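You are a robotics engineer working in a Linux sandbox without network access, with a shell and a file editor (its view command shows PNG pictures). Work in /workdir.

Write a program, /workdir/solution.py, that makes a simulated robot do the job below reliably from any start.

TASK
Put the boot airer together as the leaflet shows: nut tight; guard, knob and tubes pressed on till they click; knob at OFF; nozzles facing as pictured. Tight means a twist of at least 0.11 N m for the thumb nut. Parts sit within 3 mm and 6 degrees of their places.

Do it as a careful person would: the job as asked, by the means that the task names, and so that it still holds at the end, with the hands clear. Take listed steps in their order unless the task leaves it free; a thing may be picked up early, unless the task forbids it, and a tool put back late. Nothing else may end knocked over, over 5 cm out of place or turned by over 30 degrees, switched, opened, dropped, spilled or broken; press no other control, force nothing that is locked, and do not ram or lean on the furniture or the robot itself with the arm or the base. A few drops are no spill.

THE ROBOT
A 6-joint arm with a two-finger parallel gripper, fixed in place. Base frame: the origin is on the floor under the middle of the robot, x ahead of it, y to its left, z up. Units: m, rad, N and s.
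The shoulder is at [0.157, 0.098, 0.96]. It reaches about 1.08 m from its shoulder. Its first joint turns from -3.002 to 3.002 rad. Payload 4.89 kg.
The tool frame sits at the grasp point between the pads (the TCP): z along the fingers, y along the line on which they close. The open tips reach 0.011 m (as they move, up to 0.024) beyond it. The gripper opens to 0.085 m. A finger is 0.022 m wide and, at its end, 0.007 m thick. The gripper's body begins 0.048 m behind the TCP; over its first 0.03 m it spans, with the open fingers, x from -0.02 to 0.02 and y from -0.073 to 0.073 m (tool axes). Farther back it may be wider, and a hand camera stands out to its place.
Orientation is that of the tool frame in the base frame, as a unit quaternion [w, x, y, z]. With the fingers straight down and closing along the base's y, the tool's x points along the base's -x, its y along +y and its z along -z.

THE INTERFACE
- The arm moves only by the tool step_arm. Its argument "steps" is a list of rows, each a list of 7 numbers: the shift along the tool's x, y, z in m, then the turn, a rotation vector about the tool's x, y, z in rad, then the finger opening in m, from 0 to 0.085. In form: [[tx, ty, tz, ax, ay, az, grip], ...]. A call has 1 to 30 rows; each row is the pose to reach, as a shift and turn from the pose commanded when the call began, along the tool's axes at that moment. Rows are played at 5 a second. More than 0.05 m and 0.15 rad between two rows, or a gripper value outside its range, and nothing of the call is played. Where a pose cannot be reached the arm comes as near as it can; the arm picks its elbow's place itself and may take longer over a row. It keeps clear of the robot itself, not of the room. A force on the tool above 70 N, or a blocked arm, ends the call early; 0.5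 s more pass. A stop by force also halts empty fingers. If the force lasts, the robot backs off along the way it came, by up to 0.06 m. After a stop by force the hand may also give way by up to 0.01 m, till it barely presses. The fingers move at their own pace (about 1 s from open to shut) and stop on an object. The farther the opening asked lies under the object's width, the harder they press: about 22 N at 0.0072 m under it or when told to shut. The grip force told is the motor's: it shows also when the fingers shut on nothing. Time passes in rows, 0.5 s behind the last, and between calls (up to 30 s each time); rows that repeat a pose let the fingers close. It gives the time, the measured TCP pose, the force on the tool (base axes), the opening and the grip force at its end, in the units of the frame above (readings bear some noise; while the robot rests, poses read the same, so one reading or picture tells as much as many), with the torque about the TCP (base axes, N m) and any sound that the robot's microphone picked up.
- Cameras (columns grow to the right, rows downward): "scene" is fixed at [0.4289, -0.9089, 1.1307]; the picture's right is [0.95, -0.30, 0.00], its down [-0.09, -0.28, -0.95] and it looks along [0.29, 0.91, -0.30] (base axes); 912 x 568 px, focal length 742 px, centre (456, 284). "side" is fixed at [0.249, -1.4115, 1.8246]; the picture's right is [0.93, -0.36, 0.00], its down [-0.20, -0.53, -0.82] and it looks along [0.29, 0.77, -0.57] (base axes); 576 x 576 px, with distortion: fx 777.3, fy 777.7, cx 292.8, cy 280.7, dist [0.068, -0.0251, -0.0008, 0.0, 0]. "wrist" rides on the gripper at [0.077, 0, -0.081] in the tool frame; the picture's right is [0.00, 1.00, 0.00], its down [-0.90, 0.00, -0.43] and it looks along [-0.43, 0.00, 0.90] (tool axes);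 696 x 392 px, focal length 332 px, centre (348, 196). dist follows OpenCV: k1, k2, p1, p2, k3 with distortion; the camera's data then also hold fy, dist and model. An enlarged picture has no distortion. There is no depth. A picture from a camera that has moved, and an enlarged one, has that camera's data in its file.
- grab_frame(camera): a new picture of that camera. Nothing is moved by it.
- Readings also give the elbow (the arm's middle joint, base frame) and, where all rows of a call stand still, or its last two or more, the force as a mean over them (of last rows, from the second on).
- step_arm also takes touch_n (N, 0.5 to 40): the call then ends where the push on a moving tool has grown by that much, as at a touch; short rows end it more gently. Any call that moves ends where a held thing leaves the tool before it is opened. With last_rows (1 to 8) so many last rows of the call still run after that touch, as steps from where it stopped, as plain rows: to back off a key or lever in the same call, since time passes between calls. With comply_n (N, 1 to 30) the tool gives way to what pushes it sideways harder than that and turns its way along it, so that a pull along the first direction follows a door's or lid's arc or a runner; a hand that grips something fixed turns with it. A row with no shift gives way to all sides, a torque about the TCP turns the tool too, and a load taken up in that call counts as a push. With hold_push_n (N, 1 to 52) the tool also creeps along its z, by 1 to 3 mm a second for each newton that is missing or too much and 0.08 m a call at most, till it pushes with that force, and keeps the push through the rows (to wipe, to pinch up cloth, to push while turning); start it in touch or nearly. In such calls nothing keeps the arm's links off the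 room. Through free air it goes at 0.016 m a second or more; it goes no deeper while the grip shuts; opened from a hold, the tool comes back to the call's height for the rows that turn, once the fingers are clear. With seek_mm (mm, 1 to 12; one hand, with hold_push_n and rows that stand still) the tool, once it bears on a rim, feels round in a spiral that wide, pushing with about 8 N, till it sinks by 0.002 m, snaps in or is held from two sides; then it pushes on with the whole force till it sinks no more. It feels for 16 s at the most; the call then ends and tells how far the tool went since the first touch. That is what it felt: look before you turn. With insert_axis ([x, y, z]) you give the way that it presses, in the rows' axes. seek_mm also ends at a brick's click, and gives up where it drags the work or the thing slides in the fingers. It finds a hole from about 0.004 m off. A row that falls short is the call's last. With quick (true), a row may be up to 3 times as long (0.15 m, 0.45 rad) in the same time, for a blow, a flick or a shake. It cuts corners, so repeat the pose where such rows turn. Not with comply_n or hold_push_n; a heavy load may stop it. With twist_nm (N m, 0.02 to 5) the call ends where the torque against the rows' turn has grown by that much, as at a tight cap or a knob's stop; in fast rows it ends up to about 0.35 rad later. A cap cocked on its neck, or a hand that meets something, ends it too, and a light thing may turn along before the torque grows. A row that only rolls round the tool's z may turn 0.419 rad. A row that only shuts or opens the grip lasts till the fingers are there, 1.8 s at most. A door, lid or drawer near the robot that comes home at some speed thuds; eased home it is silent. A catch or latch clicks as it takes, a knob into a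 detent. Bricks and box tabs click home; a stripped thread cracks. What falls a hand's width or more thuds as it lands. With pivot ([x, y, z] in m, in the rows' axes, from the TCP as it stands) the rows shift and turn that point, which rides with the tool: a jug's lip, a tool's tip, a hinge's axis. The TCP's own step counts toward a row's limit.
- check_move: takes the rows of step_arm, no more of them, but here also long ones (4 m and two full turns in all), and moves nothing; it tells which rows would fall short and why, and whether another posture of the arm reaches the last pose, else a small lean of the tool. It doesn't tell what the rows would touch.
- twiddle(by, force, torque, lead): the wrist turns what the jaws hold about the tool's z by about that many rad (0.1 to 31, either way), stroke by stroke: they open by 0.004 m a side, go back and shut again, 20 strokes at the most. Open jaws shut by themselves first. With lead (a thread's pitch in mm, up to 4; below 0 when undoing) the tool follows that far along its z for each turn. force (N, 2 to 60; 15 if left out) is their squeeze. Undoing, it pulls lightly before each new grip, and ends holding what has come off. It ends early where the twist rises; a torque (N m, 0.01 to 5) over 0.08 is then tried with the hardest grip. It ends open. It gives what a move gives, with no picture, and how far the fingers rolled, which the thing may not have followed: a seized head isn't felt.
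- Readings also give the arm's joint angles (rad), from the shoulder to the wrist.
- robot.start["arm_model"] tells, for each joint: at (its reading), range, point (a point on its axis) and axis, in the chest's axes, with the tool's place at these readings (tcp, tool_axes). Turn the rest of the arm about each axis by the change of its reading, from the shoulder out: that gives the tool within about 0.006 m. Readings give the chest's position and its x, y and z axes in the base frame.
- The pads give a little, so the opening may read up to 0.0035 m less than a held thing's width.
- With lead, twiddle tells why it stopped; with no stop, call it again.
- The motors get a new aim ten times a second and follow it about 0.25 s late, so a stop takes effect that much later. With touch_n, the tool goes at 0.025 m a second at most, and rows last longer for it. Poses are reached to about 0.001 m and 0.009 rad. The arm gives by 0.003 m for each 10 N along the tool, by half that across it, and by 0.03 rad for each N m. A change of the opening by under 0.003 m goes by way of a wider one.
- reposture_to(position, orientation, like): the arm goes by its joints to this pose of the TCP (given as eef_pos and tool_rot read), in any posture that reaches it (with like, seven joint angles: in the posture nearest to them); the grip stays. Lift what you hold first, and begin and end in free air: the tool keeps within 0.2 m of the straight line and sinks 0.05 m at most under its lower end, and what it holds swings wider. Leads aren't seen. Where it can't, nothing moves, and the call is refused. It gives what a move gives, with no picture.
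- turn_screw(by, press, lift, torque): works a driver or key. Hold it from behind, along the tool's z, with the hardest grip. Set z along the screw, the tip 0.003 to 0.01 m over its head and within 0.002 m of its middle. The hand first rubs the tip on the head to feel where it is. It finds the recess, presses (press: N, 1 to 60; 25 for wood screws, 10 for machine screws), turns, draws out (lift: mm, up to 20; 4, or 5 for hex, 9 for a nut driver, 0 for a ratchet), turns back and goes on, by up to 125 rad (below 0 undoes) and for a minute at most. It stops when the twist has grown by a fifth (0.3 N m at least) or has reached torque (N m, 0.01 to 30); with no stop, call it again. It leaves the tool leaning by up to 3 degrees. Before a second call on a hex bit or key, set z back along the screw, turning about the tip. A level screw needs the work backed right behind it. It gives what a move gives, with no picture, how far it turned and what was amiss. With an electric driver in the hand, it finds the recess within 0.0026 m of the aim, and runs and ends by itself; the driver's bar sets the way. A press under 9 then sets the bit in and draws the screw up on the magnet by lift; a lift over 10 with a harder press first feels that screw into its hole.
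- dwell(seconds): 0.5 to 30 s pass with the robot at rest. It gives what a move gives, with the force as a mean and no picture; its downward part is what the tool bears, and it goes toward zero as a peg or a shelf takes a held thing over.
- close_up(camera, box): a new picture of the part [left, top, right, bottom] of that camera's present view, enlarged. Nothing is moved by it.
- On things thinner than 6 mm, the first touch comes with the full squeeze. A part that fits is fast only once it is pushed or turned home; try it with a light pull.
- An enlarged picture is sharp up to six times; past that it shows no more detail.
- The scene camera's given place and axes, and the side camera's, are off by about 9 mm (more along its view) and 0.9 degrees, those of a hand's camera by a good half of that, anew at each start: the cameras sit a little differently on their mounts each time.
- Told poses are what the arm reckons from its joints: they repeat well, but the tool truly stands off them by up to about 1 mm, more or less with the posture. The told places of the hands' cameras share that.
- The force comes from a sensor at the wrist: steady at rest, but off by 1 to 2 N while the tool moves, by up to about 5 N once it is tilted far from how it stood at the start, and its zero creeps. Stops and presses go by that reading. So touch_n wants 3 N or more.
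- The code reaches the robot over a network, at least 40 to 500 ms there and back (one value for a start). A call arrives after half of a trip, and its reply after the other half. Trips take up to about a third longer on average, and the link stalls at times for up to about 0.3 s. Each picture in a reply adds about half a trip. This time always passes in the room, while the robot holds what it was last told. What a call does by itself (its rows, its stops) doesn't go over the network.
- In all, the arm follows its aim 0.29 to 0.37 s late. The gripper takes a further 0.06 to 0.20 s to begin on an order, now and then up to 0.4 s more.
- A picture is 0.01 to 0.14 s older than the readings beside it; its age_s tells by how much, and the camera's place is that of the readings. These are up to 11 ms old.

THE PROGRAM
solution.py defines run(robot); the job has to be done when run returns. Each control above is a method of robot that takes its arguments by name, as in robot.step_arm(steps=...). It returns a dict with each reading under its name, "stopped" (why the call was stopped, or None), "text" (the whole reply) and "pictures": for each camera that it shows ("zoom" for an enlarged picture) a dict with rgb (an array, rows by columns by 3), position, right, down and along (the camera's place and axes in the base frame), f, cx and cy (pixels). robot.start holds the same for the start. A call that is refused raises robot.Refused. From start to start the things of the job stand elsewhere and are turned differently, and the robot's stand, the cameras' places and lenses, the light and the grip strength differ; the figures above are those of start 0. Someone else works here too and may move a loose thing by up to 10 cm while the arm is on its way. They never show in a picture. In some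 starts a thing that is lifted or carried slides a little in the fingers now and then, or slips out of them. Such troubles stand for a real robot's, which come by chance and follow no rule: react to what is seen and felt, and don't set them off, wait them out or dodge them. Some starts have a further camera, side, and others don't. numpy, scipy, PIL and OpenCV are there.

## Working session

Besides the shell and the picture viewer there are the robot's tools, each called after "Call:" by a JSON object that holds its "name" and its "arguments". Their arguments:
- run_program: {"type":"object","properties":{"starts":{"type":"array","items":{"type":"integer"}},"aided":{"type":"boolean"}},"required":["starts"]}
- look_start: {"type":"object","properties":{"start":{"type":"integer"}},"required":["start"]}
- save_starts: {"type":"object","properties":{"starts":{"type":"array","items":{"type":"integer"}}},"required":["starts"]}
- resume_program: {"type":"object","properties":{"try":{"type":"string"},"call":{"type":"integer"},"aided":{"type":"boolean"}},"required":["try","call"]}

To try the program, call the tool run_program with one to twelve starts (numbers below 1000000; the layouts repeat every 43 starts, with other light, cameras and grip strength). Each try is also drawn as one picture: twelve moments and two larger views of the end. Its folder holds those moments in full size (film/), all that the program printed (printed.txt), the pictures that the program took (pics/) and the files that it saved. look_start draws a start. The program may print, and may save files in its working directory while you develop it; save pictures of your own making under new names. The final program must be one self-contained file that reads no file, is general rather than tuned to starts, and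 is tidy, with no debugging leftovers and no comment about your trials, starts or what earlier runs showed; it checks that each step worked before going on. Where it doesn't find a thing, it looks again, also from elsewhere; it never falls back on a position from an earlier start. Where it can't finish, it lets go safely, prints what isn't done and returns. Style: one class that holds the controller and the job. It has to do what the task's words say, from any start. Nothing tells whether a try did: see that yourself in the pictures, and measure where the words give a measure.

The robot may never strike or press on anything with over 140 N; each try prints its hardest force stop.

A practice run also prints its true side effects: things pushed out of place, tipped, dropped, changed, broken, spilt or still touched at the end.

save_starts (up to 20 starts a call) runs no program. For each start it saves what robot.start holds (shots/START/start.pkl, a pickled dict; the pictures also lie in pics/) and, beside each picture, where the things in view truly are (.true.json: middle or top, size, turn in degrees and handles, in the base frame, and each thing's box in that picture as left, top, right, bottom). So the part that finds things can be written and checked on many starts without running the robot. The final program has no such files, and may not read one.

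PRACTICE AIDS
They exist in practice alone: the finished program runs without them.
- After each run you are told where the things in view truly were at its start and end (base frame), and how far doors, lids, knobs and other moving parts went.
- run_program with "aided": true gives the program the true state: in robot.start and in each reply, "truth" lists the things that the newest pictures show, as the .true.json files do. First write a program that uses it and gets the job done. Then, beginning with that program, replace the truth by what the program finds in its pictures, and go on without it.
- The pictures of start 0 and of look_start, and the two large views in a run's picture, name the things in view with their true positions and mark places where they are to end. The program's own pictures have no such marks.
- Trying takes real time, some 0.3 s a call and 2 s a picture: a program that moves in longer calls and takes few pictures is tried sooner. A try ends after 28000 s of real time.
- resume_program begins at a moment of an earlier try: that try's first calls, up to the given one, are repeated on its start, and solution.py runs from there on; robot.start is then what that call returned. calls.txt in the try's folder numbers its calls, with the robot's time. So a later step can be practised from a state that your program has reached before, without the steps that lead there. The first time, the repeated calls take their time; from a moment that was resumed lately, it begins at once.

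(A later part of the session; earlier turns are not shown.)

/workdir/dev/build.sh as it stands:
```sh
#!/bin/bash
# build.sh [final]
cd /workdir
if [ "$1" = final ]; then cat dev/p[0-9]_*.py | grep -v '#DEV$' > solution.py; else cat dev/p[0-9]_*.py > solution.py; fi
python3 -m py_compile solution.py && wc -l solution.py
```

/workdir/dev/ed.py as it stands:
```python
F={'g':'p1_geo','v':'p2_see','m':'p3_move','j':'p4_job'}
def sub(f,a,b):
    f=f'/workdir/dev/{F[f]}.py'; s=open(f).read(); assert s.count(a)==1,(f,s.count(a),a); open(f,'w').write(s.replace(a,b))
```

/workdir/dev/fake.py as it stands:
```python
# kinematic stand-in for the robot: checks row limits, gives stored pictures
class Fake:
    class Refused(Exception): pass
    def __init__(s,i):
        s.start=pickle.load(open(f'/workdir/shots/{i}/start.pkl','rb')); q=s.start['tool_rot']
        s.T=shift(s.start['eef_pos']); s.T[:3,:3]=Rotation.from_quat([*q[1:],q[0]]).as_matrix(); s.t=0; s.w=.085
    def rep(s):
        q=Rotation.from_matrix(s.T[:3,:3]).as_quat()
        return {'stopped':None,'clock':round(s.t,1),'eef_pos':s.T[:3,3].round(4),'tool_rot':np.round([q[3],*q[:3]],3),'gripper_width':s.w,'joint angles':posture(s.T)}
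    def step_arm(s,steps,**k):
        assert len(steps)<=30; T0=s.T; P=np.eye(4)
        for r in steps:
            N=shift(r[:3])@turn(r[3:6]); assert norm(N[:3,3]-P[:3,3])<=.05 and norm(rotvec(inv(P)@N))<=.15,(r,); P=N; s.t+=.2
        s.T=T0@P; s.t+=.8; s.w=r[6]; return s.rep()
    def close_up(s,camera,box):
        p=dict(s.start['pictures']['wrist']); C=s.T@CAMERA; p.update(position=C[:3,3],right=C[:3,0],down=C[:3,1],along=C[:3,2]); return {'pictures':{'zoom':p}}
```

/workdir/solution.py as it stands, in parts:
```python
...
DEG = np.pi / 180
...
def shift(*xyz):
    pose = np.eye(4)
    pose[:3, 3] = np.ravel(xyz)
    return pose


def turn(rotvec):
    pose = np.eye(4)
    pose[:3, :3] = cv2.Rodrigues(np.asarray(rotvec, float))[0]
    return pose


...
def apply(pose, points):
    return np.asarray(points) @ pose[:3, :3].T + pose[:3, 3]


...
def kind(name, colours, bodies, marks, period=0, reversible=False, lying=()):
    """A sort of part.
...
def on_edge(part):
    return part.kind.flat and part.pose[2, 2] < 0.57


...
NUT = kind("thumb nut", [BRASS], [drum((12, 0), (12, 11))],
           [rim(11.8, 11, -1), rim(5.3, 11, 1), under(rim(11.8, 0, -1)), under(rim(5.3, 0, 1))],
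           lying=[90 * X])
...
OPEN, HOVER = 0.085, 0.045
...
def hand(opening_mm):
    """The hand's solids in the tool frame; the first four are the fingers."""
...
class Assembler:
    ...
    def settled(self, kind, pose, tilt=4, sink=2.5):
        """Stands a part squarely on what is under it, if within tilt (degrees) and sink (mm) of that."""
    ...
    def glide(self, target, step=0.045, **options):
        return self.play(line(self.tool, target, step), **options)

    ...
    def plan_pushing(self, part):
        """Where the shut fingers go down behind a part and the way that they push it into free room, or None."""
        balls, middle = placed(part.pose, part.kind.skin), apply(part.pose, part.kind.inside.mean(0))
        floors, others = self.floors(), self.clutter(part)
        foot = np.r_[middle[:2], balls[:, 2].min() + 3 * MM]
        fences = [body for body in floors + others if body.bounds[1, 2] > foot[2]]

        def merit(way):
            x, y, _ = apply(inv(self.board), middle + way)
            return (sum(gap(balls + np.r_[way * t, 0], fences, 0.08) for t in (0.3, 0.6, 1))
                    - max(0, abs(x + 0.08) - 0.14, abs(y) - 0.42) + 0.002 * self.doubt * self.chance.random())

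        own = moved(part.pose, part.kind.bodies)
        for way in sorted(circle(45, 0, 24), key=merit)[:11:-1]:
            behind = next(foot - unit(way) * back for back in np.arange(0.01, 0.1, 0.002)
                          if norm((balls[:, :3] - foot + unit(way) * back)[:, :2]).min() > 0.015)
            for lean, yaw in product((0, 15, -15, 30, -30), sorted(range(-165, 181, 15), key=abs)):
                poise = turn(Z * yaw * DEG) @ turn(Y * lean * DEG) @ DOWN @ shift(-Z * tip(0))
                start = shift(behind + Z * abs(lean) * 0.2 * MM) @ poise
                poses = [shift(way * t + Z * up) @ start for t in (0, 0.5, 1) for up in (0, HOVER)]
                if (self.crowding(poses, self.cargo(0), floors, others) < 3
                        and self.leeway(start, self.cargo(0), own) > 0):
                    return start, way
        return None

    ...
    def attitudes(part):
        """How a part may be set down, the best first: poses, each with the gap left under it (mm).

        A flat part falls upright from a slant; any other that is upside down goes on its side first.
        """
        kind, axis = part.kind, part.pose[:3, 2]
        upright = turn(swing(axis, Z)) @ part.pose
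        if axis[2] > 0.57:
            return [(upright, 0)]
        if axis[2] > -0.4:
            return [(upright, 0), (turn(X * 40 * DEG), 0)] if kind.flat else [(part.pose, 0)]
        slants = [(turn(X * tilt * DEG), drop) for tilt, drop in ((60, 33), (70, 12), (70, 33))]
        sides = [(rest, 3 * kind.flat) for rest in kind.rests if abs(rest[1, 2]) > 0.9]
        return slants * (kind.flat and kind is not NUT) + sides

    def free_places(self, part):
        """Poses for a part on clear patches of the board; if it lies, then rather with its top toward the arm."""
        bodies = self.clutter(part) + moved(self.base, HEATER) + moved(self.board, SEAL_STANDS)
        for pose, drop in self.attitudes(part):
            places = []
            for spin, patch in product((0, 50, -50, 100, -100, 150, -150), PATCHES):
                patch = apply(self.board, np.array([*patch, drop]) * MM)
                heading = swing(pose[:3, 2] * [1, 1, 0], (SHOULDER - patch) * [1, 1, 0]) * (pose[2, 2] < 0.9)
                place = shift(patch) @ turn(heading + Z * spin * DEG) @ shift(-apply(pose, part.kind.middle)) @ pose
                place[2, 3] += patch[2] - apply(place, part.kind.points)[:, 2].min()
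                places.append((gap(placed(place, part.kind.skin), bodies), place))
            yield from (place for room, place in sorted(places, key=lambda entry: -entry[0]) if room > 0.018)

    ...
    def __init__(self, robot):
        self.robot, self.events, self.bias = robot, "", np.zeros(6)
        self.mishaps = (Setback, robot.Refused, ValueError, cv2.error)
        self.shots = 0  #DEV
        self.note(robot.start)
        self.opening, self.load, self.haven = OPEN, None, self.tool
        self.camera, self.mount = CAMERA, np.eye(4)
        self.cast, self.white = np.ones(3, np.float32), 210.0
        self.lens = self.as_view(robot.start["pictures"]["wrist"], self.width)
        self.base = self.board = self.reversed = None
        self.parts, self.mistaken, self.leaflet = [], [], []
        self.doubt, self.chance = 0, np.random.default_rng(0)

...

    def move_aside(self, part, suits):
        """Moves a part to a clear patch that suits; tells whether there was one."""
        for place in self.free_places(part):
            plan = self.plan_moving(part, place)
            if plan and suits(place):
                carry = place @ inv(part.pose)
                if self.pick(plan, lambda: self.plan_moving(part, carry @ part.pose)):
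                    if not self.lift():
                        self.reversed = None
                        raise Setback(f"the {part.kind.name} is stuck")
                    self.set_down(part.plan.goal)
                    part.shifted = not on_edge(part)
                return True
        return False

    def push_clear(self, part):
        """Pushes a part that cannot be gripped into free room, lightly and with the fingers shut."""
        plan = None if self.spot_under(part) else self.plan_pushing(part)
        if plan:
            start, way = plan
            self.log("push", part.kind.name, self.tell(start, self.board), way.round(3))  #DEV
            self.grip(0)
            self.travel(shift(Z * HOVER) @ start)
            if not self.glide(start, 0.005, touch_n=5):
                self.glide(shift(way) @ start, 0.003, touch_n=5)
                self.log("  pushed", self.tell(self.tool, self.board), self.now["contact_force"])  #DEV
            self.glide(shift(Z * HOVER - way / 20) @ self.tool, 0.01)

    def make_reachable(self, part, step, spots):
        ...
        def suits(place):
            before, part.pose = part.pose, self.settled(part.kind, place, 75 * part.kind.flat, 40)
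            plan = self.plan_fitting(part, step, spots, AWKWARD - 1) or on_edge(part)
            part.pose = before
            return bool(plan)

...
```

```bash
cd /workdir; export OMP_NUM_THREADS=1; cat > /tmp/e.py <<'E'
exec(open('/workdir/dev/ed.py').read())
sub('m','''        slants = [(turn(X * tilt * DEG), drop) for tilt, drop in ((60, 33), (70, 12), (70, 33))]
        sides = [(rest, 3 * kind.flat) for rest in kind.rests if abs(rest[1, 2]) > 0.9]
        return slants * (kind.flat and kind is not NUT) + sides
''','''        slants = [(turn(X * tilt * DEG), drop) for tilt, drop in ((60, 33), (70, 12), (70, 33))]
        sides = [(rest, 3 if kind.flat else 0) for rest in kind.rests if abs(rest[1, 2]) > 0.9]
        return slants + sides if kind.flat and kind is not NUT else sides
''')
sub('m',"for t in (0, 0.5, 1) for up in (0, HOVER)]","for t in (0, 0.5, 1) for up in (0, HOVER, 2 * HOVER)]")
sub('j',"self.glide(shift(Z * HOVER - way / 20) @ self.tool, 0.01)","self.glide(shift(2 * Z * HOVER - way / 20) @ self.tool, 0.01)")
sub('j','''                    part.shifted = not on_edge(part)
''','''                    part.pose = self.landed(part.kind, part.pose)
                    part.shifted = not on_edge(part)
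''')
sub('j',"self.settled(part.kind, place, 75 * part.kind.flat, 40)","self.landed(part.kind, place)")
sub('j','''    def move_aside(self''','''    def landed(self, kind, pose):
        """Where a part that is let go at a pose comes to rest."""
        return self.settled(kind, pose, 75, 40) if kind.flat else pose

    def move_aside(self''')
E
python3 /tmp/e.py; bash dev/build.sh final; awk 'length>110 {print FILENAME": "FNR": "length": "$0}' solution.py; cat > /tmp/unused.py <<'E'
import ast,re,collections
s=open('/workdir/solution.py').read(); t=ast.parse(s)
words=collections.Counter(re.findall(r'\w+',re.sub(r'#.*','',s)))
for n in ast.walk(t):
    if isinstance(n,(ast.FunctionDef,ast.ClassDef)) and words[n.name]<2: print('unused def',n.name)
    if isinstance(n,ast.alias) and words[n.asname or n.name]<2: print('unused import',n.name)
    if isinstance(n,ast.FunctionDef):
        st={x.id for x in ast.walk(n) if isinstance(x,ast.Name) and isinstance(x.ctx,ast.Store)}|{a.arg for a in n.args.args}
        ld={x.id for x in ast.walk(n) if isinstance(x,ast.Name) and isinstance(x.ctx,ast.Load)}
        if st-ld-{'_'}: print(n.name,st-ld-{'_'})
ld={x.id for x in ast.walk(t) if isinstance(x,ast.Name) and isinstance(x.ctx,ast.Load)}
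for n in t.body:
    if isinstance(n,ast.Assign):
        for x in ast.walk(n.targets[0]):
            if isinstance(x,ast.Name) and x.id not in ld: print('unused global',x.id)
sa={x.attr for x in ast.walk(t) if isinstance(x,ast.Attribute) and isinstance(x.ctx,ast.Store)}|{k.arg for x in ast.walk(t) if isinstance(x,ast.Call) and getattr(x.func,'id','')=='Record' for k in x.keywords}
la={x.attr for x in ast.walk(t) if isinstance(x,ast.Attribute) and isinstance(x.ctx,ast.Load)}
print('attrs never read',sa-la)
import builtins
st={x.id for x in ast.walk(t) if isinstance(x,ast.Name) and isinstance(x.ctx,ast.Store)}|{x.arg for x in ast.walk(t) if isinstance(x,ast.arg)}|{x.name for x in ast.walk(t) if isinstance(x,(ast.FunctionDef,ast.ClassDef,ast.ExceptHandler))}|{x.asname or x.name for x in ast.walk(t) if isinstance(x,ast.alias)}
print('undefined',ld-st-set(dir(builtins)))
selfl={x.attr for x in ast.walk(t) if isinstance(x,ast.Attribute) and getattr(x.value,'id','')=='self' and isinstance(x.ctx,ast.Load)}
print('self undefined',selfl-sa-st)
E
python3 /tmp/unused.py; grep -nE "[A-Z\]\)] \* \(|\* \(kind is" solution.py | grep -E "is |not "
```

```text
1797 solution.py
solution.py: 1167: 111:         """A plan to set a part down at a place; its goal is the part's pose there, rolled to suit the hand."""
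solution.py: 1183: 113:         """Where the shut fingers go down behind a part and the way that they push it into free room, or None."""
solution.py: 1224: 114:         """Poses for a part on clear patches of the board; if it lies, then rather with its top toward the arm."""
solution.py: 1231: 116:                 place = shift(patch) @ turn(heading + Z * spin * DEG) @ shift(-apply(pose, part.kind.middle)) @ pose
unused def run
attrs never read set()
undefined set()
self undefined set()
821:        nudges = [(0 * Z, 0 * Z), (Z * ((step.mouth - step.seat) / MM - 3), 0 * Z)] + HANGING * (kind is SEAL)
1662:        nudges += [(Z * up, 0 * Z) for up in (6, 12, 18, 24)] + HANGING * (kind is SEAL)
```

```bash
cd /workdir; export OMP_NUM_THREADS=1; cat > /tmp/e.py <<'E'
exec(open('/workdir/dev/ed.py').read())
sub('m',"A plan to set a part down at a place; its goal is the part's pose there, rolled to suit the hand.","A plan to set a part down at a place; its goal is the pose there, rolled to suit the hand.")
sub('m',"Where the shut fingers go down behind a part and the way that they push it into free room, or None.","Where shut fingers go down behind a part and the way that leads into free room, or None.")
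sub('m',"Poses for a part on clear patches of the board; if it lies, then rather with its top toward the arm.","Poses for a part on clear patches of the board; if it lies, rather with its top to the arm.")
sub('m',"""                place = shift(patch) @ turn(heading + Z * spin * DEG) @ shift(-apply(pose, part.kind.middle)) @ pose
""","""                place = shift(patch) @ turn(heading + Z * spin * DEG) @ centred
""")
sub('m',"            places = []\n","            places, centred = [], shift(-apply(pose, part.kind.middle)) @ pose\n")
sub('j',"ValueError, cv2.error)","ValueError, IndexError, cv2.error)")
E
python3 /tmp/e.py; bash dev/build.sh final; awk 'length>110' solution.py; cat dev/t_job.py | head -50; (timeout 250 python3 dev/t_job.py 0; timeout 200 python3 dev/t_rest.py 'boot nozzle' 4 3 1;  timeout 100 python3 dev/t_rest.py 'drip collar' 3 2 1) 2>&1 | cut -c1-220
```

```text
1797 solution.py
# dry run of the job logic on stored worlds with a kinematic robot and perfect vision
exec(open('/workdir/dev/off.py').read()); exec(open('/workdir/dev/fake.py').read())
class F(Fake):
    def rep(s):
        r=super().rep(); r.update(heard='snap',text='',grip_force=0,contact_force=0,ft_torque=0)
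        if s.held: r['gripper_width']=s.w+.008
        return r
    held=False
    def step_arm(s,steps,**k):
        if not any(steps[0][:6]) and len(steps)==2 and steps[0][6]!=s.w: s.held=steps[0][6]<s.w
        return super().step_arm(steps,**k)
    def twiddle(s,**k): r=s.rep(); r['stopped']='torque asked'; r['text']='tight'; return r
def dry(W,s=0):
    a=Assembler(F(s)); out=[]
    def log(*w):
        if w[0]=='SETBACK' or (w[0]=='plan' and (w[2]>5 or w[4]=='aside')): out.append(' '.join(map(str,w[1:])))
    a.clings=lambda p:False; a.log=log; a.keep=lambda *x:None; a.refit=lambda part,start,*x:(start,1.0)
    def gb():
        a.base,L,P=W; a.board=a.base; a.leaflet=[solid(p) for p in L] if isinstance(L,list) else moved(L,LEAFLET_STAND)
        a.parts=[Record(kind=KINDS[n],pose=a.settled(KINDS[n],p,9,4),seat=None,shifted=False) for n,p in P]
    a.get_bearings=gb; a.find_parts=lambda v:None; t=time.time()
    with contextlib.redirect_stdout(io.StringIO()) as o: a.work()
    return f'{time.time()-t:.0f}s sim {a.robot.t:.0f}',out,o.getvalue()[-60:].strip()
if __name__=='__main__':
    os.chdir('/tmp')
    for s in STARTS[int(sys.argv[1])::2]: print(s,*dry(pickle.load(open(f'/tmp/w{s}.pkl','rb')),s),flush=True)
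0 19s sim 521 ['long tube 8.7 (0, 0.0, 80, 46) ((50, 62), 225)', 'long tube 8.7 (0, 0.0, 80, 46) ((50, 62), 225)', 'mitten nozzle 5.5 (1, 270.0, -10, 64) ((-20, -128), 90)', 'mitten nozzle 5.5 (1, 270.0, -10, 64) ((-20, 
2 16s sim 510 ['mitten nozzle 11.7 (1, 270.0, -90, 64) aside', 'mitten nozzle 11.7 (1, 270.0, -90, 64) aside', 'mitten nozzle 13.5 (1, 270.0, -70, 64) ((-20, 128), 90)', 'mitten nozzle 13.5 (1, 270.0, -70, 64) ((-20, 128
4 15s sim 488 ['long tube 7.4 (0, 0.0, 60, 46) ((50, 62), 300)', 'long tube 7.4 (0, 0.0, 60, 46) ((50, 62), 300)'] The boot airer is assembled.
7 16s sim 475 ['short tube 12.8 (2, 0.0, 70, 46) ((-20, -128), 240)', 'short tube 12.8 (2, 0.0, 70, 46) ((-20, -128), 240)'] The boot airer is assembled.
13 15s sim 484 [] The boot airer is assembled.
18 17s sim 526 ['long tube 7.0 (0, 0.0, 60, 46) ((50, -62), 300)', 'long tube 7.0 (0, 0.0, 60, 46) ((50, -62), 300)', 'mitten nozzle 13.1 (1, 270.0, -100, 64) aside', 'mitten nozzle 13.1 (1, 270.0, -100, 64) aside', 'mit
   3 r1.07 [240.2 460.5  19.2] tilt 180.0 yaw -69.3 ['the boot nozzle could not be gripped where it lay']
boot nozzle 3 2/12s 2/25s X/4s 2/2s
boot nozzle 1 1/1s 1/1s 1/2s 2/2s
   2 r1.07 [240.2 460.5  -1.8] tilt 180.0 yaw -69.3 ['the drip collar could not be gripped where it lay']
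drip collar 2 2/2s 2/8s X/5s
drip collar 1 2/13s 2/4s 2/3s
```

```bash
cd /workdir; ls dev/hook.py 2>&1; mkdir -p dev/v8; cp dev/p[0-9]_*.py solution.py dev/v8/; grep -cE "#DEV|open\(|pickle" solution.py; md5sum solution.py
```

```text
ls: cannot access 'dev/hook.py': No such file or directory
0
cda9e837adef361489117c9838d76c38  solution.py
```

Call:
{"name": "run_program", "arguments": {"starts": [30,31,32,33,34,35,36,37,38,39,40,41]}}

```text
start 30: the program ran to its end; ended at 917 s after 422 calls; force stops 0; side effects: none; picture: runs/038_start30/film.png
truly, at the start (base frame, m): heater base middle [0.775, 0.035, 0.793], turned -90.0 degrees; fan wheel middle [0.628, 0.17, 0.759], turned -90.0 degrees; air filter middle [0.609, 0.007, 0.758], turned 103.0 degrees; seal ring middle [0.563, 0.345, 0.761], turned -90.0 degrees; boot nozzle middle [0.542, 0.512, 0.769], turned -106.0 degrees; drip collar middle [0.635, 0.37, 0.758], turned -66.0 degrees; seal ring middle [0.563, -0.275, 0.761], turned -90.0 degrees; boot nozzle middle [0.614, -0.447, 0.769], turned -67.0 degrees; drip collar middle [0.787, -0.369, 0.758], turned 91.0 degrees; seal ring middle [0.563, 0.27, 0.761], turned -90.0 degrees; mitten nozzle middle [0.652, 0.271, 0.789], turned -150.0 degrees; seal ring middle [0.563, -0.2, 0.761], turned -90.0 degrees; mitten nozzle middle [0.765, -0.207, 0.789], turned 110.0 degrees; thumb nut middle [0.822, 0.228, 0.755], turned -94.0 degrees; fan guard middle [0.556, 0.093, 0.775], turned 104.0 degrees; timer knob middle [0.568, -0.13, 0.759], turned 141.0 degrees
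truly, at the end (base frame, m): heater base middle [0.775, 0.035, 0.793], turned -90.0 degrees; fan wheel middle [0.735, 0.076, 0.819], turned -90.0 degrees; air filter middle [0.735, 0.075, 0.855], turned 103.0 degrees; seal ring middle [0.824, -0.027, 0.807], turned -89.0 degrees; boot nozzle middle [0.811, 0.098, 0.946], turned -90.0 degrees; drip collar middle [0.825, -0.026, 0.818], turned -61.0 degrees; seal ring middle [0.825, 0.098, 0.807], turned -90.0 degrees; boot nozzle middle [0.811, -0.027, 0.946], turned -90.0 degrees; drip collar middle [0.825, 0.097, 0.818], turned 91.0 degrees; seal ring middle [0.755, 0.164, 0.807], turned -89.0 degrees; mitten nozzle middle [0.755, 0.164, 0.911], turned 90.0 degrees; seal ring middle [0.754, -0.093, 0.807], turned -90.0 degrees; mitten nozzle middle [0.755, -0.093, 0.911], turned -90.0 degrees; thumb nut middle [0.735, 0.075, 0.834], turned -154.0 degrees; fan guard middle [0.735, 0.075, 0.829], turned 104.0 degrees; timer knob middle [0.729, -0.017, 0.813], turned -90.0 degrees
Trying again: the thumb nut slipped from the fingers.
Trying again: the boot nozzle is not where it was.
The boot airer is assembled.

start 31: the program ran to its end; ended at 12 s after 10 calls; force stops 0; side effects: none; picture: runs/038_start31/film.png
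truly, at the start (base frame, m): heater base middle [0.795, 0.09, 0.793], turned 89.0 degrees; fan wheel middle [0.61, 0.202, 0.759], turned -82.0 degrees; air filter middle [0.651, -0.174, 0.758], turned 2.0 degrees; seal ring middle [0.563, 0.345, 0.761], turned -90.0 degrees; boot nozzle middle [0.65, 0.137, 0.779], turned -78.0 degrees; drip collar middle [0.614, 0.523, 0.748], turned 134.0 degrees; seal ring middle [0.563, -0.275, 0.761], turned -90.0 degrees; boot nozzle middle [0.832, -0.36, 0.779], turned 93.0 degrees; drip collar middle [0.779, -0.177, 0.758], turned -18.0 degrees; seal ring middle [0.563, 0.27, 0.761], turned -90.0 degrees; mitten nozzle middle [0.779, 0.435, 0.789], turned -6.0 degrees; seal ring middle [0.563, -0.2, 0.761], turned -90.0 degrees; mitten nozzle middle [0.745, -0.392, 0.789], turned -60.0 degrees; thumb nut middle [0.715, 0.437, 0.755], turned -158.0 degrees; fan guard middle [0.545, 0.071, 0.775], turned -142.0 degrees; timer knob middle [0.653, -0.065, 0.759], turned -7.0 degrees
truly, at the end (base frame, m): heater base middle [0.795, 0.09, 0.793], turned 89.0 degrees; fan wheel middle [0.61, 0.202, 0.759], turned -82.0 degrees; air filter middle [0.651, -0.174, 0.758], turned 2.0 degrees; seal ring middle [0.563, 0.345, 0.761], turned -90.0 degrees; boot nozzle middle [0.65, 0.137, 0.779], turned -78.0 degrees; drip collar middle [0.614, 0.523, 0.748], turned 134.0 degrees; seal ring middle [0.563, -0.275, 0.761], turned -90.0 degrees; boot nozzle middle [0.832, -0.36, 0.779], turned 93.0 degrees; drip collar middle [0.779, -0.177, 0.758], turned -18.0 degrees; seal ring middle [0.563, 0.27, 0.761], turned -90.0 degrees; mitten nozzle middle [0.779, 0.435, 0.789], turned -6.0 degrees; seal ring middle [0.563, -0.2,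 0.761], turned -90.0 degrees; mitten nozzle middle [0.745, -0.392, 0.789], turned -60.0 degrees; thumb nut middle [0.715, 0.437, 0.755], turned -158.0 degrees; fan guard middle [0.545, 0.071, 0.775], turned -142.0 degrees; timer knob middle [0.653, -0.065, 0.759], turned -7.0 degrees
Stopped: the heater base was not found.
Not fitted: 1 fan wheel, 1 thumb nut, 1 fan guard, 1 timer knob, 1 air filter, 4 seal ring, 2 short tube, 2 long tube, 2 drip collar, 2 mitten nozzle, 2 boot nozzle.

start 32: the program ran to its end; ended at 813 s after 384 calls; force stops 0; side effects: none; picture: runs/038_start32/film.png
truly, at the start (base frame, m): heater base middle [0.768, 0.222, 0.793], turned -91.0 degrees; fan wheel middle [0.603, 0.129, 0.759], turned -163.0 degrees; air filter middle [0.52, 0.213, 0.758], turned -112.0 degrees; seal ring middle [0.563, 0.495, 0.761], turned -90.0 degrees; boot nozzle middle [0.885, 0.501, 0.769], turned -109.0 degrees; drip collar middle [0.64, 0.629, 0.758], turned -42.0 degrees; seal ring middle [0.563, -0.125, 0.761], turned -90.0 degrees; boot nozzle middle [0.91, -0.079, 0.769], turned 115.0 degrees; drip collar middle [0.725, -0.213, 0.758], turned 178.0 degrees; seal ring middle [0.563, 0.42, 0.761], turned -90.0 degrees; mitten nozzle middle [0.73, 0.624, 0.789], turned 174.0 degrees; seal ring middle [0.563, -0.05, 0.761], turned -90.0 degrees; mitten nozzle middle [0.865, -0.197, 0.789], turned -28.0 degrees; thumb nut middle [0.5, 0.017, 0.75], turned -130.0 degrees; fan guard middle [0.526, 0.328, 0.775], turned -28.0 degrees; timer knob middle [0.521, 0.106, 0.759], turned 83.0 degrees
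truly, at the end (base frame, m): heater base middle [0.768, 0.222, 0.793], turned -91.0 degrees; fan wheel middle [0.729, 0.263, 0.819], turned -165.0 degrees; air filter middle [0.729, 0.263, 0.855], turned -112.0 degrees; seal ring middle [0.75, 0.351, 0.807], turned -91.0 degrees; boot nozzle middle [0.806, 0.283, 0.946], turned -91.0 degrees; drip collar middle [0.819, 0.282, 0.818], turned -48.0 degrees; seal ring middle [0.82, 0.283, 0.807], turned -93.0 degrees; boot nozzle middle [0.803, 0.159, 0.946], turned -91.0 degrees; drip collar middle [0.817, 0.159, 0.818], turned 168.0 degrees; seal ring middle [0.745, 0.094, 0.807], turned -92.0 degrees; mitten nozzle middle [0.746, 0.095, 0.911], turned -91.0 degrees; seal ring middle [0.817, 0.159, 0.807], turned -93.0 degrees; mitten nozzle middle [0.751, 0.351, 0.911], turned 87.0 degrees; thumb nut middle [0.729, 0.263, 0.834], turned -128.0 degrees; fan guard middle [0.729, 0.263, 0.829], turned -28.0 degrees; timer knob middle [0.721, 0.171, 0.813], turned -91.0 degrees
The boot airer is assembled.

start 33: the program ran to its end; ended at 972 s after 441 calls; force stops 0; side effects: none; picture: runs/038_start33/film.png
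truly, at the start (base frame, m): heater base middle [0.683, 0.095, 0.793], turned -90.0 degrees; fan wheel middle [0.415, 0.109, 0.757], turned 158.0 degrees; air filter middle [0.549, 0.321, 0.758], turned -133.0 degrees; seal ring middle [0.471, 0.406, 0.761], turned -90.0 degrees; boot nozzle middle [0.639, 0.437, 0.779], turned 1.0 degrees; drip collar middle [0.474, 0.542, 0.758], turned 124.0 degrees; seal ring middle [0.47, -0.214, 0.761], turned -90.0 degrees; boot nozzle middle [0.66, -0.313, 0.765], turned 174.0 degrees; drip collar middle [0.532, -0.365, 0.755], turned 24.0 degrees; seal ring middle [0.471, 0.331, 0.761], turned -90.0 degrees; mitten nozzle middle [0.786, 0.377, 0.789], turned 172.0 degrees; seal ring middle [0.47, -0.139, 0.761], turned -90.0 degrees; mitten nozzle middle [0.449, -0.427, 0.755], turned -17.0 degrees; thumb nut middle [0.428, 0.035, 0.755], turned -54.0 degrees; fan guard middle [0.513, 0.127, 0.775], turned 83.0 degrees; timer knob middle [0.755, -0.134, 0.759], turned -47.0 degrees
truly, at the end (base frame, m): heater base middle [0.683, 0.096, 0.793], turned -90.0 degrees; fan wheel middle [0.643, 0.136, 0.819], turned 135.0 degrees; air filter middle [0.643, 0.136, 0.855], turned -125.0 degrees; seal ring middle [0.733, 0.033, 0.807], turned -89.0 degrees; boot nozzle middle [0.719, 0.157, 0.946], turned -90.0 degrees; drip collar middle [0.733, 0.158, 0.818], turned 123.0 degrees; seal ring middle [0.662, -0.032, 0.807], turned -116.0 degrees; boot nozzle middle [0.719, 0.033, 0.946], turned -90.0 degrees; drip collar middle [0.733, 0.034, 0.818], turned 108.0 degrees; seal ring middle [0.733, 0.158, 0.807], turned -90.0 degrees; mitten nozzle middle [0.663, 0.224, 0.911], turned -90.0 degrees; seal ring middle [0.663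, 0.224, 0.807], turned -89.0 degrees; mitten nozzle middle [0.662, -0.032, 0.911], turned -90.0 degrees; thumb nut middle [0.643, 0.136, 0.834], turned -69.0 degrees; fan guard middle [0.643, 0.136, 0.829], turned 83.0 degrees; timer knob middle [0.637, 0.044, 0.813], turned -90.0 degrees
Trying again: the fingers met something at the fan wheel.
The boot airer is assembled.

start 34: the program ran to its end; ended at 962 s after 408 calls; force stops 0; side effects: none; picture: runs/038_start34/film.png
truly, at the start (base frame, m): heater base middle [0.778, 0.106, 0.793], turned -90.0 degrees; fan wheel middle [0.526, 0.148, 0.759], turned -28.0 degrees; air filter middle [0.53, -0.066, 0.758], turned -172.0 degrees; seal ring middle [0.567, 0.416, 0.761], turned -90.0 degrees; boot nozzle middle [0.91, 0.367, 0.769], turned -76.0 degrees; drip collar middle [0.8, 0.522, 0.758], turned 81.0 degrees; seal ring middle [0.566, -0.204, 0.761], turned -90.0 degrees; boot nozzle middle [0.532, -0.295, 0.779], turned 0.0 degrees; drip collar middle [0.634, -0.348, 0.757], turned 86.0 degrees; seal ring middle [0.567, 0.341, 0.761], turned -90.0 degrees; mitten nozzle middle [0.644, 0.296, 0.789], turned -34.0 degrees; seal ring middle [0.566, -0.129, 0.761], turned -90.0 degrees; mitten nozzle middle [0.532, 0.083, 0.789], turned 7.0 degrees; thumb nut middle [0.641, 0.205, 0.755], turned -110.0 degrees; fan guard middle [0.629, 0.099, 0.775], turned -57.0 degrees; timer knob middle [0.754, -0.221, 0.759], turned 6.0 degrees
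truly, at the end (base frame, m): heater base middle [0.778, 0.106, 0.793], turned -90.0 degrees; fan wheel middle [0.739, 0.146, 0.819], turned 15.0 degrees; air filter middle [0.739, 0.146, 0.855], turned -172.0 degrees; seal ring middle [0.758, -0.022, 0.807], turned -118.0 degrees; boot nozzle middle [0.815, 0.168, 0.946], turned -89.0 degrees; drip collar middle [0.829, 0.168, 0.818], turned 84.0 degrees; seal ring middle [0.758, 0.234, 0.807], turned -89.0 degrees; boot nozzle middle [0.814, 0.044, 0.946], turned -90.0 degrees; drip collar middle [0.828, 0.043, 0.818], turned -2.0 degrees; seal ring middle [0.828, 0.044, 0.807], turned -91.0 degrees; mitten nozzle middle [0.758, -0.022, 0.911], turned 90.0 degrees; seal ring middle [0.828, 0.168, 0.807], turned -89.0 degrees; mitten nozzle middle [0.759, 0.234, 0.911], turned 90.0 degrees; thumb nut middle [0.738, 0.146, 0.834], turned -104.0 degrees; fan guard middle [0.738, 0.146, 0.829], turned -57.0 degrees; timer knob middle [0.732, 0.054, 0.813], turned -89.0 degrees
The boot airer is assembled.

start 35: the program ran to its end; ended at 914 s after 398 calls; force stops 0; side effects: none; picture: runs/038_start35/film.png
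truly, at the start (base frame, m): heater base middle [0.675, 0.035, 0.793], turned -90.0 degrees; fan wheel middle [0.416, 0.11, 0.759], turned -68.0 degrees; air filter middle [0.536, -0.14, 0.758], turned 117.0 degrees; seal ring middle [0.463, 0.345, 0.761], turned -90.0 degrees; boot nozzle middle [0.714, 0.408, 0.779], turned 131.0 degrees; drip collar middle [0.457, 0.442, 0.758], turned 101.0 degrees; seal ring middle [0.463, -0.275, 0.761], turned -90.0 degrees; boot nozzle middle [0.673, -0.229, 0.779], turned -62.0 degrees; drip collar middle [0.603, -0.365, 0.758], turned -177.0 degrees; seal ring middle [0.463, 0.27, 0.761], turned -90.0 degrees; mitten nozzle middle [0.597, 0.317, 0.789], turned -45.0 degrees; seal ring middle [0.463, -0.2, 0.761], turned -90.0 degrees; mitten nozzle middle [0.528, -0.226, 0.789], turned 14.0 degrees; thumb nut middle [0.584, 0.443, 0.755], turned 64.0 degrees; fan guard middle [0.494, 0.139, 0.775], turned 99.0 degrees; timer knob middle [0.539, 0.057, 0.759], turned 2.0 degrees
truly, at the end (base frame, m): heater base middle [0.675, 0.035, 0.793], turned -90.0 degrees; fan wheel middle [0.635, 0.075, 0.819], turned -75.0 degrees; air filter middle [0.636, 0.075, 0.855], turned 146.0 degrees; seal ring middle [0.655, 0.163, 0.807], turned -89.0 degrees; boot nozzle middle [0.711, -0.027, 0.946], turned -90.0 degrees; drip collar middle [0.725, 0.097, 0.818], turned 104.0 degrees; seal ring middle [0.725, -0.027, 0.807], turned -90.0 degrees; boot nozzle middle [0.712, 0.097, 0.946], turned -90.0 degrees; drip collar middle [0.726, -0.026, 0.818], turned -167.0 degrees; seal ring middle [0.655, -0.093, 0.807], turned -88.0 degrees; mitten nozzle middle [0.655, -0.093, 0.911], turned -91.0 degrees; seal ring middle [0.725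, 0.097, 0.807], turned -93.0 degrees; mitten nozzle middle [0.655, 0.163, 0.911], turned -90.0 degrees; thumb nut middle [0.635, 0.075, 0.834], turned 79.0 degrees; fan guard middle [0.635, 0.075, 0.829], turned 99.0 degrees; timer knob middle [0.629, -0.017, 0.813], turned -91.0 degrees
The boot airer is assembled.

start 36: the program ran to its end; ended at 879 s after 395 calls; force stops 0; side effects: none; picture: runs/038_start36/film.png
truly, at the start (base frame, m): heater base middle [0.723, -0.005, 0.793], turned -89.0 degrees; fan wheel middle [0.574, 0.128, 0.759], turned -89.0 degrees; air filter middle [0.469, -0.101, 0.758], turned 27.0 degrees; seal ring middle [0.507, 0.302, 0.761], turned -89.0 degrees; boot nozzle middle [0.742, 0.382, 0.779], turned 172.0 degrees; drip collar middle [0.654, 0.435, 0.758], turned -24.0 degrees; seal ring middle [0.515, -0.318, 0.761], turned -89.0 degrees; boot nozzle middle [0.687, -0.327, 0.779], turned -58.0 degrees; drip collar middle [0.499, -0.452, 0.758], turned -132.0 degrees; seal ring middle [0.508, 0.227, 0.761], turned -89.0 degrees; mitten nozzle middle [0.579, -0.054, 0.789], turned -25.0 degrees; seal ring middle [0.514, -0.243, 0.761], turned -89.0 degrees; mitten nozzle middle [0.696, -0.545, 0.755], turned 32.0 degrees; thumb nut middle [0.597, -0.16, 0.755], turned -10.0 degrees; fan guard middle [0.531, 0.056, 0.775], turned 13.0 degrees; timer knob middle [0.463, 0.001, 0.759], turned -94.0 degrees
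truly, at the end (base frame, m): heater base middle [0.722, -0.005, 0.793], turned -89.0 degrees; fan wheel middle [0.682, 0.035, 0.819], turned -89.0 degrees; air filter middle [0.682, 0.034, 0.855], turned 27.0 degrees; seal ring middle [0.704, -0.132, 0.807], turned -119.0 degrees; boot nozzle middle [0.76, -0.066, 0.946], turned -89.0 degrees; drip collar middle [0.772, -0.067, 0.818], turned -18.0 degrees; seal ring middle [0.773, -0.067, 0.807], turned -91.0 degrees; boot nozzle middle [0.758, 0.058, 0.946], turned -89.0 degrees; drip collar middle [0.771, 0.057, 0.818], turned -139.0 degrees; seal ring middle [0.771, 0.058, 0.807], turned -89.0 degrees; mitten nozzle middle [0.704, -0.133, 0.911], turned -89.0 degrees; seal ring middle [0.7, 0.123, 0.807], turned -89.0 degrees; mitten nozzle middle [0.701, 0.123, 0.911], turned 92.0 degrees; thumb nut middle [0.682, 0.035, 0.834], turned -6.0 degrees; fan guard middle [0.682, 0.035, 0.829], turned 13.0 degrees; timer knob middle [0.677, -0.057, 0.813], turned -90.0 degrees
The boot airer is assembled.

start 37: the program ran to its end; ended at 946 s after 388 calls; force stops 0; side effects: none; picture: runs/038_start37/film.png
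truly, at the start (base frame, m): heater base middle [0.725, -0.015, 0.793], turned -90.0 degrees; fan wheel middle [0.71, 0.329, 0.759], turned -19.0 degrees; air filter middle [0.511, -0.061, 0.758], turned -148.0 degrees; seal ring middle [0.513, 0.295, 0.761], turned -90.0 degrees; boot nozzle middle [0.476, 0.05, 0.779], turned 123.0 degrees; drip collar middle [0.789, 0.344, 0.758], turned 167.0 degrees; seal ring middle [0.513, -0.325, 0.761], turned -90.0 degrees; boot nozzle middle [0.66, -0.393, 0.779], turned -43.0 degrees; drip collar middle [0.703, -0.284, 0.758], turned 7.0 degrees; seal ring middle [0.513, 0.22, 0.761], turned -90.0 degrees; mitten nozzle middle [0.649, 0.402, 0.789], turned -152.0 degrees; seal ring middle [0.513, -0.25, 0.761], turned -90.0 degrees; mitten nozzle middle [0.465, -0.161, 0.789], turned -32.0 degrees; thumb nut middle [0.809, 0.202, 0.755], turned -118.0 degrees; fan guard middle [0.582, 0.043, 0.775], turned 170.0 degrees; timer knob middle [0.771, -0.382, 0.759], turned -74.0 degrees
truly, at the end (base frame, m): heater base middle [0.725, -0.015, 0.793], turned -90.0 degrees; fan wheel middle [0.685, 0.025, 0.819], turned -45.0 degrees; air filter middle [0.686, 0.025, 0.855], turned -148.0 degrees; seal ring middle [0.704, -0.143, 0.807], turned -119.0 degrees; boot nozzle middle [0.761, -0.077, 0.946], turned -89.0 degrees; drip collar middle [0.775, -0.077, 0.818], turned 158.0 degrees; seal ring middle [0.775, 0.048, 0.807], turned -90.0 degrees; boot nozzle middle [0.761, 0.047, 0.946], turned -90.0 degrees; drip collar middle [0.775, 0.047, 0.818], turned 11.0 degrees; seal ring middle [0.705, 0.113, 0.807], turned -90.0 degrees; mitten nozzle middle [0.705, 0.113, 0.911], turned -91.0 degrees; seal ring middle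 [0.775, -0.076, 0.807], turned -91.0 degrees; mitten nozzle middle [0.705, -0.143, 0.911], turned 89.0 degrees; thumb nut middle [0.685, 0.025, 0.834], turned -108.0 degrees; fan guard middle [0.685, 0.025, 0.829], turned 170.0 degrees; timer knob middle [0.679, -0.067, 0.813], turned -90.0 degrees
The boot airer is assembled.

start 38: the program ran to its end; ended at 1012 s after 485 calls; force stops 0; side effects: none; picture: runs/038_start38/film.png
truly, at the start (base frame, m): heater base middle [0.825, 0.135, 0.793], turned -90.0 degrees; fan wheel middle [0.679, 0.431, 0.759], turned 63.0 degrees; air filter middle [0.602, 0.018, 0.758], turned -116.0 degrees; seal ring middle [0.613, 0.445, 0.761], turned -90.0 degrees; boot nozzle middle [0.873, 0.43, 0.779], turned -144.0 degrees; drip collar middle [0.713, 0.521, 0.758], turned -3.0 degrees; seal ring middle [0.613, -0.175, 0.761], turned -90.0 degrees; boot nozzle middle [0.671, -0.264, 0.779], turned 164.0 degrees; drip collar middle [0.854, -0.255, 0.758], turned -68.0 degrees; seal ring middle [0.613, 0.37, 0.761], turned -90.0 degrees; mitten nozzle middle [0.583, 0.522, 0.789], turned 63.0 degrees; seal ring middle [0.613, -0.1, 0.761], turned -90.0 degrees; mitten nozzle middle [0.699, -0.105, 0.789], turned 52.0 degrees; thumb nut middle [0.576, 0.207, 0.755], turned -29.0 degrees; fan guard middle [0.607, 0.121, 0.775], turned 58.0 degrees; timer knob middle [0.921, -0.115, 0.759], turned -61.0 degrees
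truly, at the end (base frame, m): heater base middle [0.825, 0.135, 0.793], turned -90.0 degrees; fan wheel middle [0.785, 0.175, 0.819], turned 61.0 degrees; air filter middle [0.785, 0.175, 0.855], turned -116.0 degrees; seal ring middle [0.805, 0.007, 0.807], turned -90.0 degrees; boot nozzle middle [0.861, 0.073, 0.946], turned -90.0 degrees; drip collar middle [0.875, 0.073, 0.818], turned 20.0 degrees; seal ring middle [0.875, 0.197, 0.807], turned -118.0 degrees; boot nozzle middle [0.861, 0.197, 0.946], turned -90.0 degrees; drip collar middle [0.874, 0.197, 0.818], turned -71.0 degrees; seal ring middle [0.804, 0.264, 0.807], turned -89.0 degrees; mitten nozzle middle [0.805, 0.007, 0.911], turned 90.0 degrees; seal ring middle [0.875, 0.072, 0.807], turned -150.0 degrees; mitten nozzle middle [0.805, 0.263, 0.911], turned 90.0 degrees; thumb nut middle [0.785, 0.175, 0.834], turned -7.0 degrees; fan guard middle [0.785, 0.175, 0.829], turned 77.0 degrees; timer knob middle [0.779, 0.083, 0.813], turned -90.0 degrees
Trying again: the fan guard is not where it was.
Trying again: the seal ring slipped from the fingers.
Trying again: the seal ring clung to a finger.
The boot airer is assembled.

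start 39: the program ran to its end; ended at 869 s after 384 calls; force stops 0; side effects: none; picture: runs/038_start39/film.png
truly, at the start (base frame, m): heater base middle [0.725, 0.035, 0.793], turned -90.0 degrees; fan wheel middle [0.553, 0.185, 0.759], turned 80.0 degrees; air filter middle [0.5, 0.0, 0.758], turned 52.0 degrees; seal ring middle [0.513, 0.345, 0.761], turned -90.0 degrees; boot nozzle middle [0.702, 0.244, 0.779], turned -160.0 degrees; drip collar middle [0.514, 0.5, 0.755], turned -121.0 degrees; seal ring middle [0.513, -0.275, 0.761], turned -90.0 degrees; boot nozzle middle [0.783, -0.343, 0.779], turned -18.0 degrees; drip collar middle [0.662, -0.405, 0.758], turned 118.0 degrees; seal ring middle [0.513, 0.27, 0.761], turned -90.0 degrees; mitten nozzle middle [0.763, 0.436, 0.789], turned -148.0 degrees; seal ring middle [0.513, -0.2, 0.761], turned -90.0 degrees; mitten nozzle middle [0.678, -0.223, 0.789], turned 36.0 degrees; thumb nut middle [0.478, 0.117, 0.755], turned -174.0 degrees; fan guard middle [0.539, 0.082, 0.775], turned 5.0 degrees; timer knob middle [0.591, -0.106, 0.759], turned -110.0 degrees
truly, at the end (base frame, m): heater base middle [0.725, 0.035, 0.793], turned -90.0 degrees; fan wheel middle [0.685, 0.075, 0.819], turned 74.0 degrees; air filter middle [0.685, 0.076, 0.855], turned 52.0 degrees; seal ring middle [0.705, 0.164, 0.807], turned -91.0 degrees; boot nozzle middle [0.761, -0.027, 0.946], turned -90.0 degrees; drip collar middle [0.775, -0.027, 0.818], turned -36.0 degrees; seal ring middle [0.774, 0.097, 0.807], turned -89.0 degrees; boot nozzle middle [0.761, 0.098, 0.946], turned -90.0 degrees; drip collar middle [0.775, 0.097, 0.818], turned 117.0 degrees; seal ring middle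 [0.705, -0.092, 0.807], turned -89.0 degrees; mitten nozzle middle [0.705, 0.163, 0.911], turned 89.0 degrees; seal ring middle [0.775, -0.027, 0.807], turned -89.0 degrees; mitten nozzle middle [0.705, -0.093, 0.911], turned -91.0 degrees; thumb nut middle [0.685, 0.075, 0.834], turned -173.0 degrees; fan guard middle [0.685, 0.075, 0.829], turned 4.0 degrees; timer knob middle [0.679, -0.017, 0.813], turned -90.0 degrees
Trying again: the timer knob is not where it was.
The boot airer is assembled.

start 40: the program ran to its end; ended at 869 s after 389 calls; force stops 0; side effects: none; picture: runs/038_start40/film.png
truly, at the start (base frame, m): heater base middle [0.675, 0.185, 0.793], turned -90.0 degrees; fan wheel middle [0.424, 0.143, 0.759], turned -150.0 degrees; air filter middle [0.52, 0.127, 0.758], turned 15.0 degrees; seal ring middle [0.463, 0.495, 0.761], turned -90.0 degrees; boot nozzle middle [0.66, 0.618, 0.779], turned 111.0 degrees; drip collar middle [0.441, 0.612, 0.758], turned -129.0 degrees; seal ring middle [0.463, -0.125, 0.761], turned -90.0 degrees; boot nozzle middle [0.513, 0.064, 0.779], turned -88.0 degrees; drip collar middle [0.699, -0.23, 0.758], turned 93.0 degrees; seal ring middle [0.463, 0.42, 0.761], turned -90.0 degrees; mitten nozzle middle [0.802, 0.513, 0.779], turned -122.0 degrees; seal ring middle [0.463, -0.05, 0.761], turned -90.0 degrees; mitten nozzle middle [0.653, -0.069, 0.789], turned -84.0 degrees; thumb nut middle [0.43, 0.043, 0.755], turned -62.0 degrees; fan guard middle [0.498, 0.24, 0.775], turned -90.0 degrees; timer knob middle [0.404, -0.11, 0.755], turned -6.0 degrees
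truly, at the end (base frame, m): heater base middle [0.675, 0.185, 0.793], turned -90.0 degrees; fan wheel middle [0.635, 0.225, 0.819], turned -155.0 degrees; air filter middle [0.635, 0.225, 0.855], turned 119.0 degrees; seal ring middle [0.656, 0.057, 0.807], turned -92.0 degrees; boot nozzle middle [0.711, 0.122, 0.946], turned -90.0 degrees; drip collar middle [0.725, 0.246, 0.818], turned -134.0 degrees; seal ring middle [0.725, 0.248, 0.807], turned -90.0 degrees; boot nozzle middle [0.711, 0.247, 0.946], turned -90.0 degrees; drip collar middle [0.725, 0.123, 0.818], turned 95.0 degrees; seal ring middle [0.654, 0.313, 0.807], turned -89.0 degrees; mitten nozzle middle [0.655, 0.313, 0.911], turned -91.0 degrees; seal ring middle [0.725, 0.124, 0.807], turned -89.0 degrees; mitten nozzle middle [0.655, 0.057, 0.911], turned 89.0 degrees; thumb nut middle [0.635, 0.225, 0.834], turned -67.0 degrees; fan guard middle [0.635, 0.225, 0.829], turned -90.0 degrees; timer knob middle [0.629, 0.133, 0.813], turned -90.0 degrees
The boot airer is assembled.

start 41: the program ran to its end; ended at 1668 s after 763 calls; force stops 0; side effects: none; picture: runs/038_start41/film.png
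truly, at the start (base frame, m): heater base middle [0.775, 0.085, 0.793], turned -90.0 degrees; fan wheel middle [0.624, 0.252, 0.759], turned -156.0 degrees; air filter middle [0.598, -0.032, 0.758], turned 19.0 degrees; seal ring middle [0.563, 0.395, 0.761], turned -90.0 degrees; boot nozzle middle [0.671, 0.479, 0.779], turned -95.0 degrees; drip collar middle [0.559, 0.48, 0.758], turned -61.0 degrees; seal ring middle [0.563, -0.225, 0.761], turned -90.0 degrees; boot nozzle middle [0.805, -0.308, 0.779], turned 29.0 degrees; drip collar middle [0.631, -0.398, 0.748], turned 87.0 degrees; seal ring middle [0.563, 0.32, 0.761], turned -90.0 degrees; mitten nozzle middle [0.571, 0.567, 0.779], turned 34.0 degrees; seal ring middle [0.563, -0.15, 0.761], turned -90.0 degrees; mitten nozzle middle [0.748, -0.15, 0.789], turned 179.0 degrees; thumb nut middle [0.742, 0.311, 0.755], turned 67.0 degrees; fan guard middle [0.543, 0.168, 0.775], turned -114.0 degrees; timer knob middle [0.755, -0.214, 0.759], turned 16.0 degrees
truly, at the end (base frame, m): heater base middle [0.776, 0.086, 0.793], turned -90.0 degrees; fan wheel middle [0.736, 0.126, 0.819], turned -154.0 degrees; air filter middle [0.736, 0.126, 0.855], turned 49.0 degrees; seal ring middle [0.826, 0.147, 0.807], turned 96.0 degrees; boot nozzle middle [0.813, 0.148, 0.946], turned -90.0 degrees; drip collar middle [0.827, 0.147, 0.818], turned -94.0 degrees; seal ring middle [0.825, 0.023, 0.807], turned -179.0 degrees; boot nozzle middle [0.812, 0.024, 0.946], turned -91.0 degrees; drip collar middle [0.826, 0.023, 0.818], turned 25.0 degrees; seal ring middle [0.754, -0.043, 0.807], turned 179.0 degrees; mitten nozzle middle [0.755, -0.042, 0.911], turned 90.0 degrees; seal ring middle [0.756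, 0.213, 0.807], turned 0.0 degrees; mitten nozzle middle [0.757, 0.214, 0.911], turned -90.0 degrees; thumb nut middle [0.736, 0.126, 0.834], turned 67.0 degrees; fan guard middle [0.736, 0.126, 0.829], turned -114.0 degrees; timer knob middle [0.729, 0.034, 0.813], turned -89.0 degrees
Trying again: the fingers met something at the seal ring.
Trying again: the fingers met something at the seal ring.
Trying again: the fingers met something at the seal ring.
Trying again: the fingers met something at the seal ring.
Trying again: the fingers met something at the seal ring.
Trying again: the fingers met something at the seal ring.
Trying again: a move ended early (stopped in row 15: the held thing left the tool; the commanded pose is now the measured one).
Trying again: the fingers met something at the seal ring.
Trying again: the fingers met something at the seal ring.
Trying again: the fingers met something at the seal ring.
Trying again: the fingers met something at the seal ring.
Trying again: the fingers met something at the seal ring.
The boot airer is assembled.
```

```bash
cd /workdir; ls runs/038_start31/pics runs/038_start31/film; ls runs/038_start41/pics | wc -l
```

```text
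runs/038_start31/film:
00_0s.png
01_0s.png
02_0s.png
03_7s.png
04_7s.png
05_7s.png
06_7s.png
07_7s.png
08_7s.png
09_12s.png
10_12s.png
11_12s.png

runs/038_start31/pics:
000_scene.json
000_scene.png
000_side.json
000_side.png
000_wrist.json
000_wrist.png
002_zoom.json
002_zoom.png
004_zoom.json
004_zoom.png
007_zoom.json
007_zoom.png
009_zoom.json
009_zoom.png
011_zoom.json
011_zoom.png
522
```

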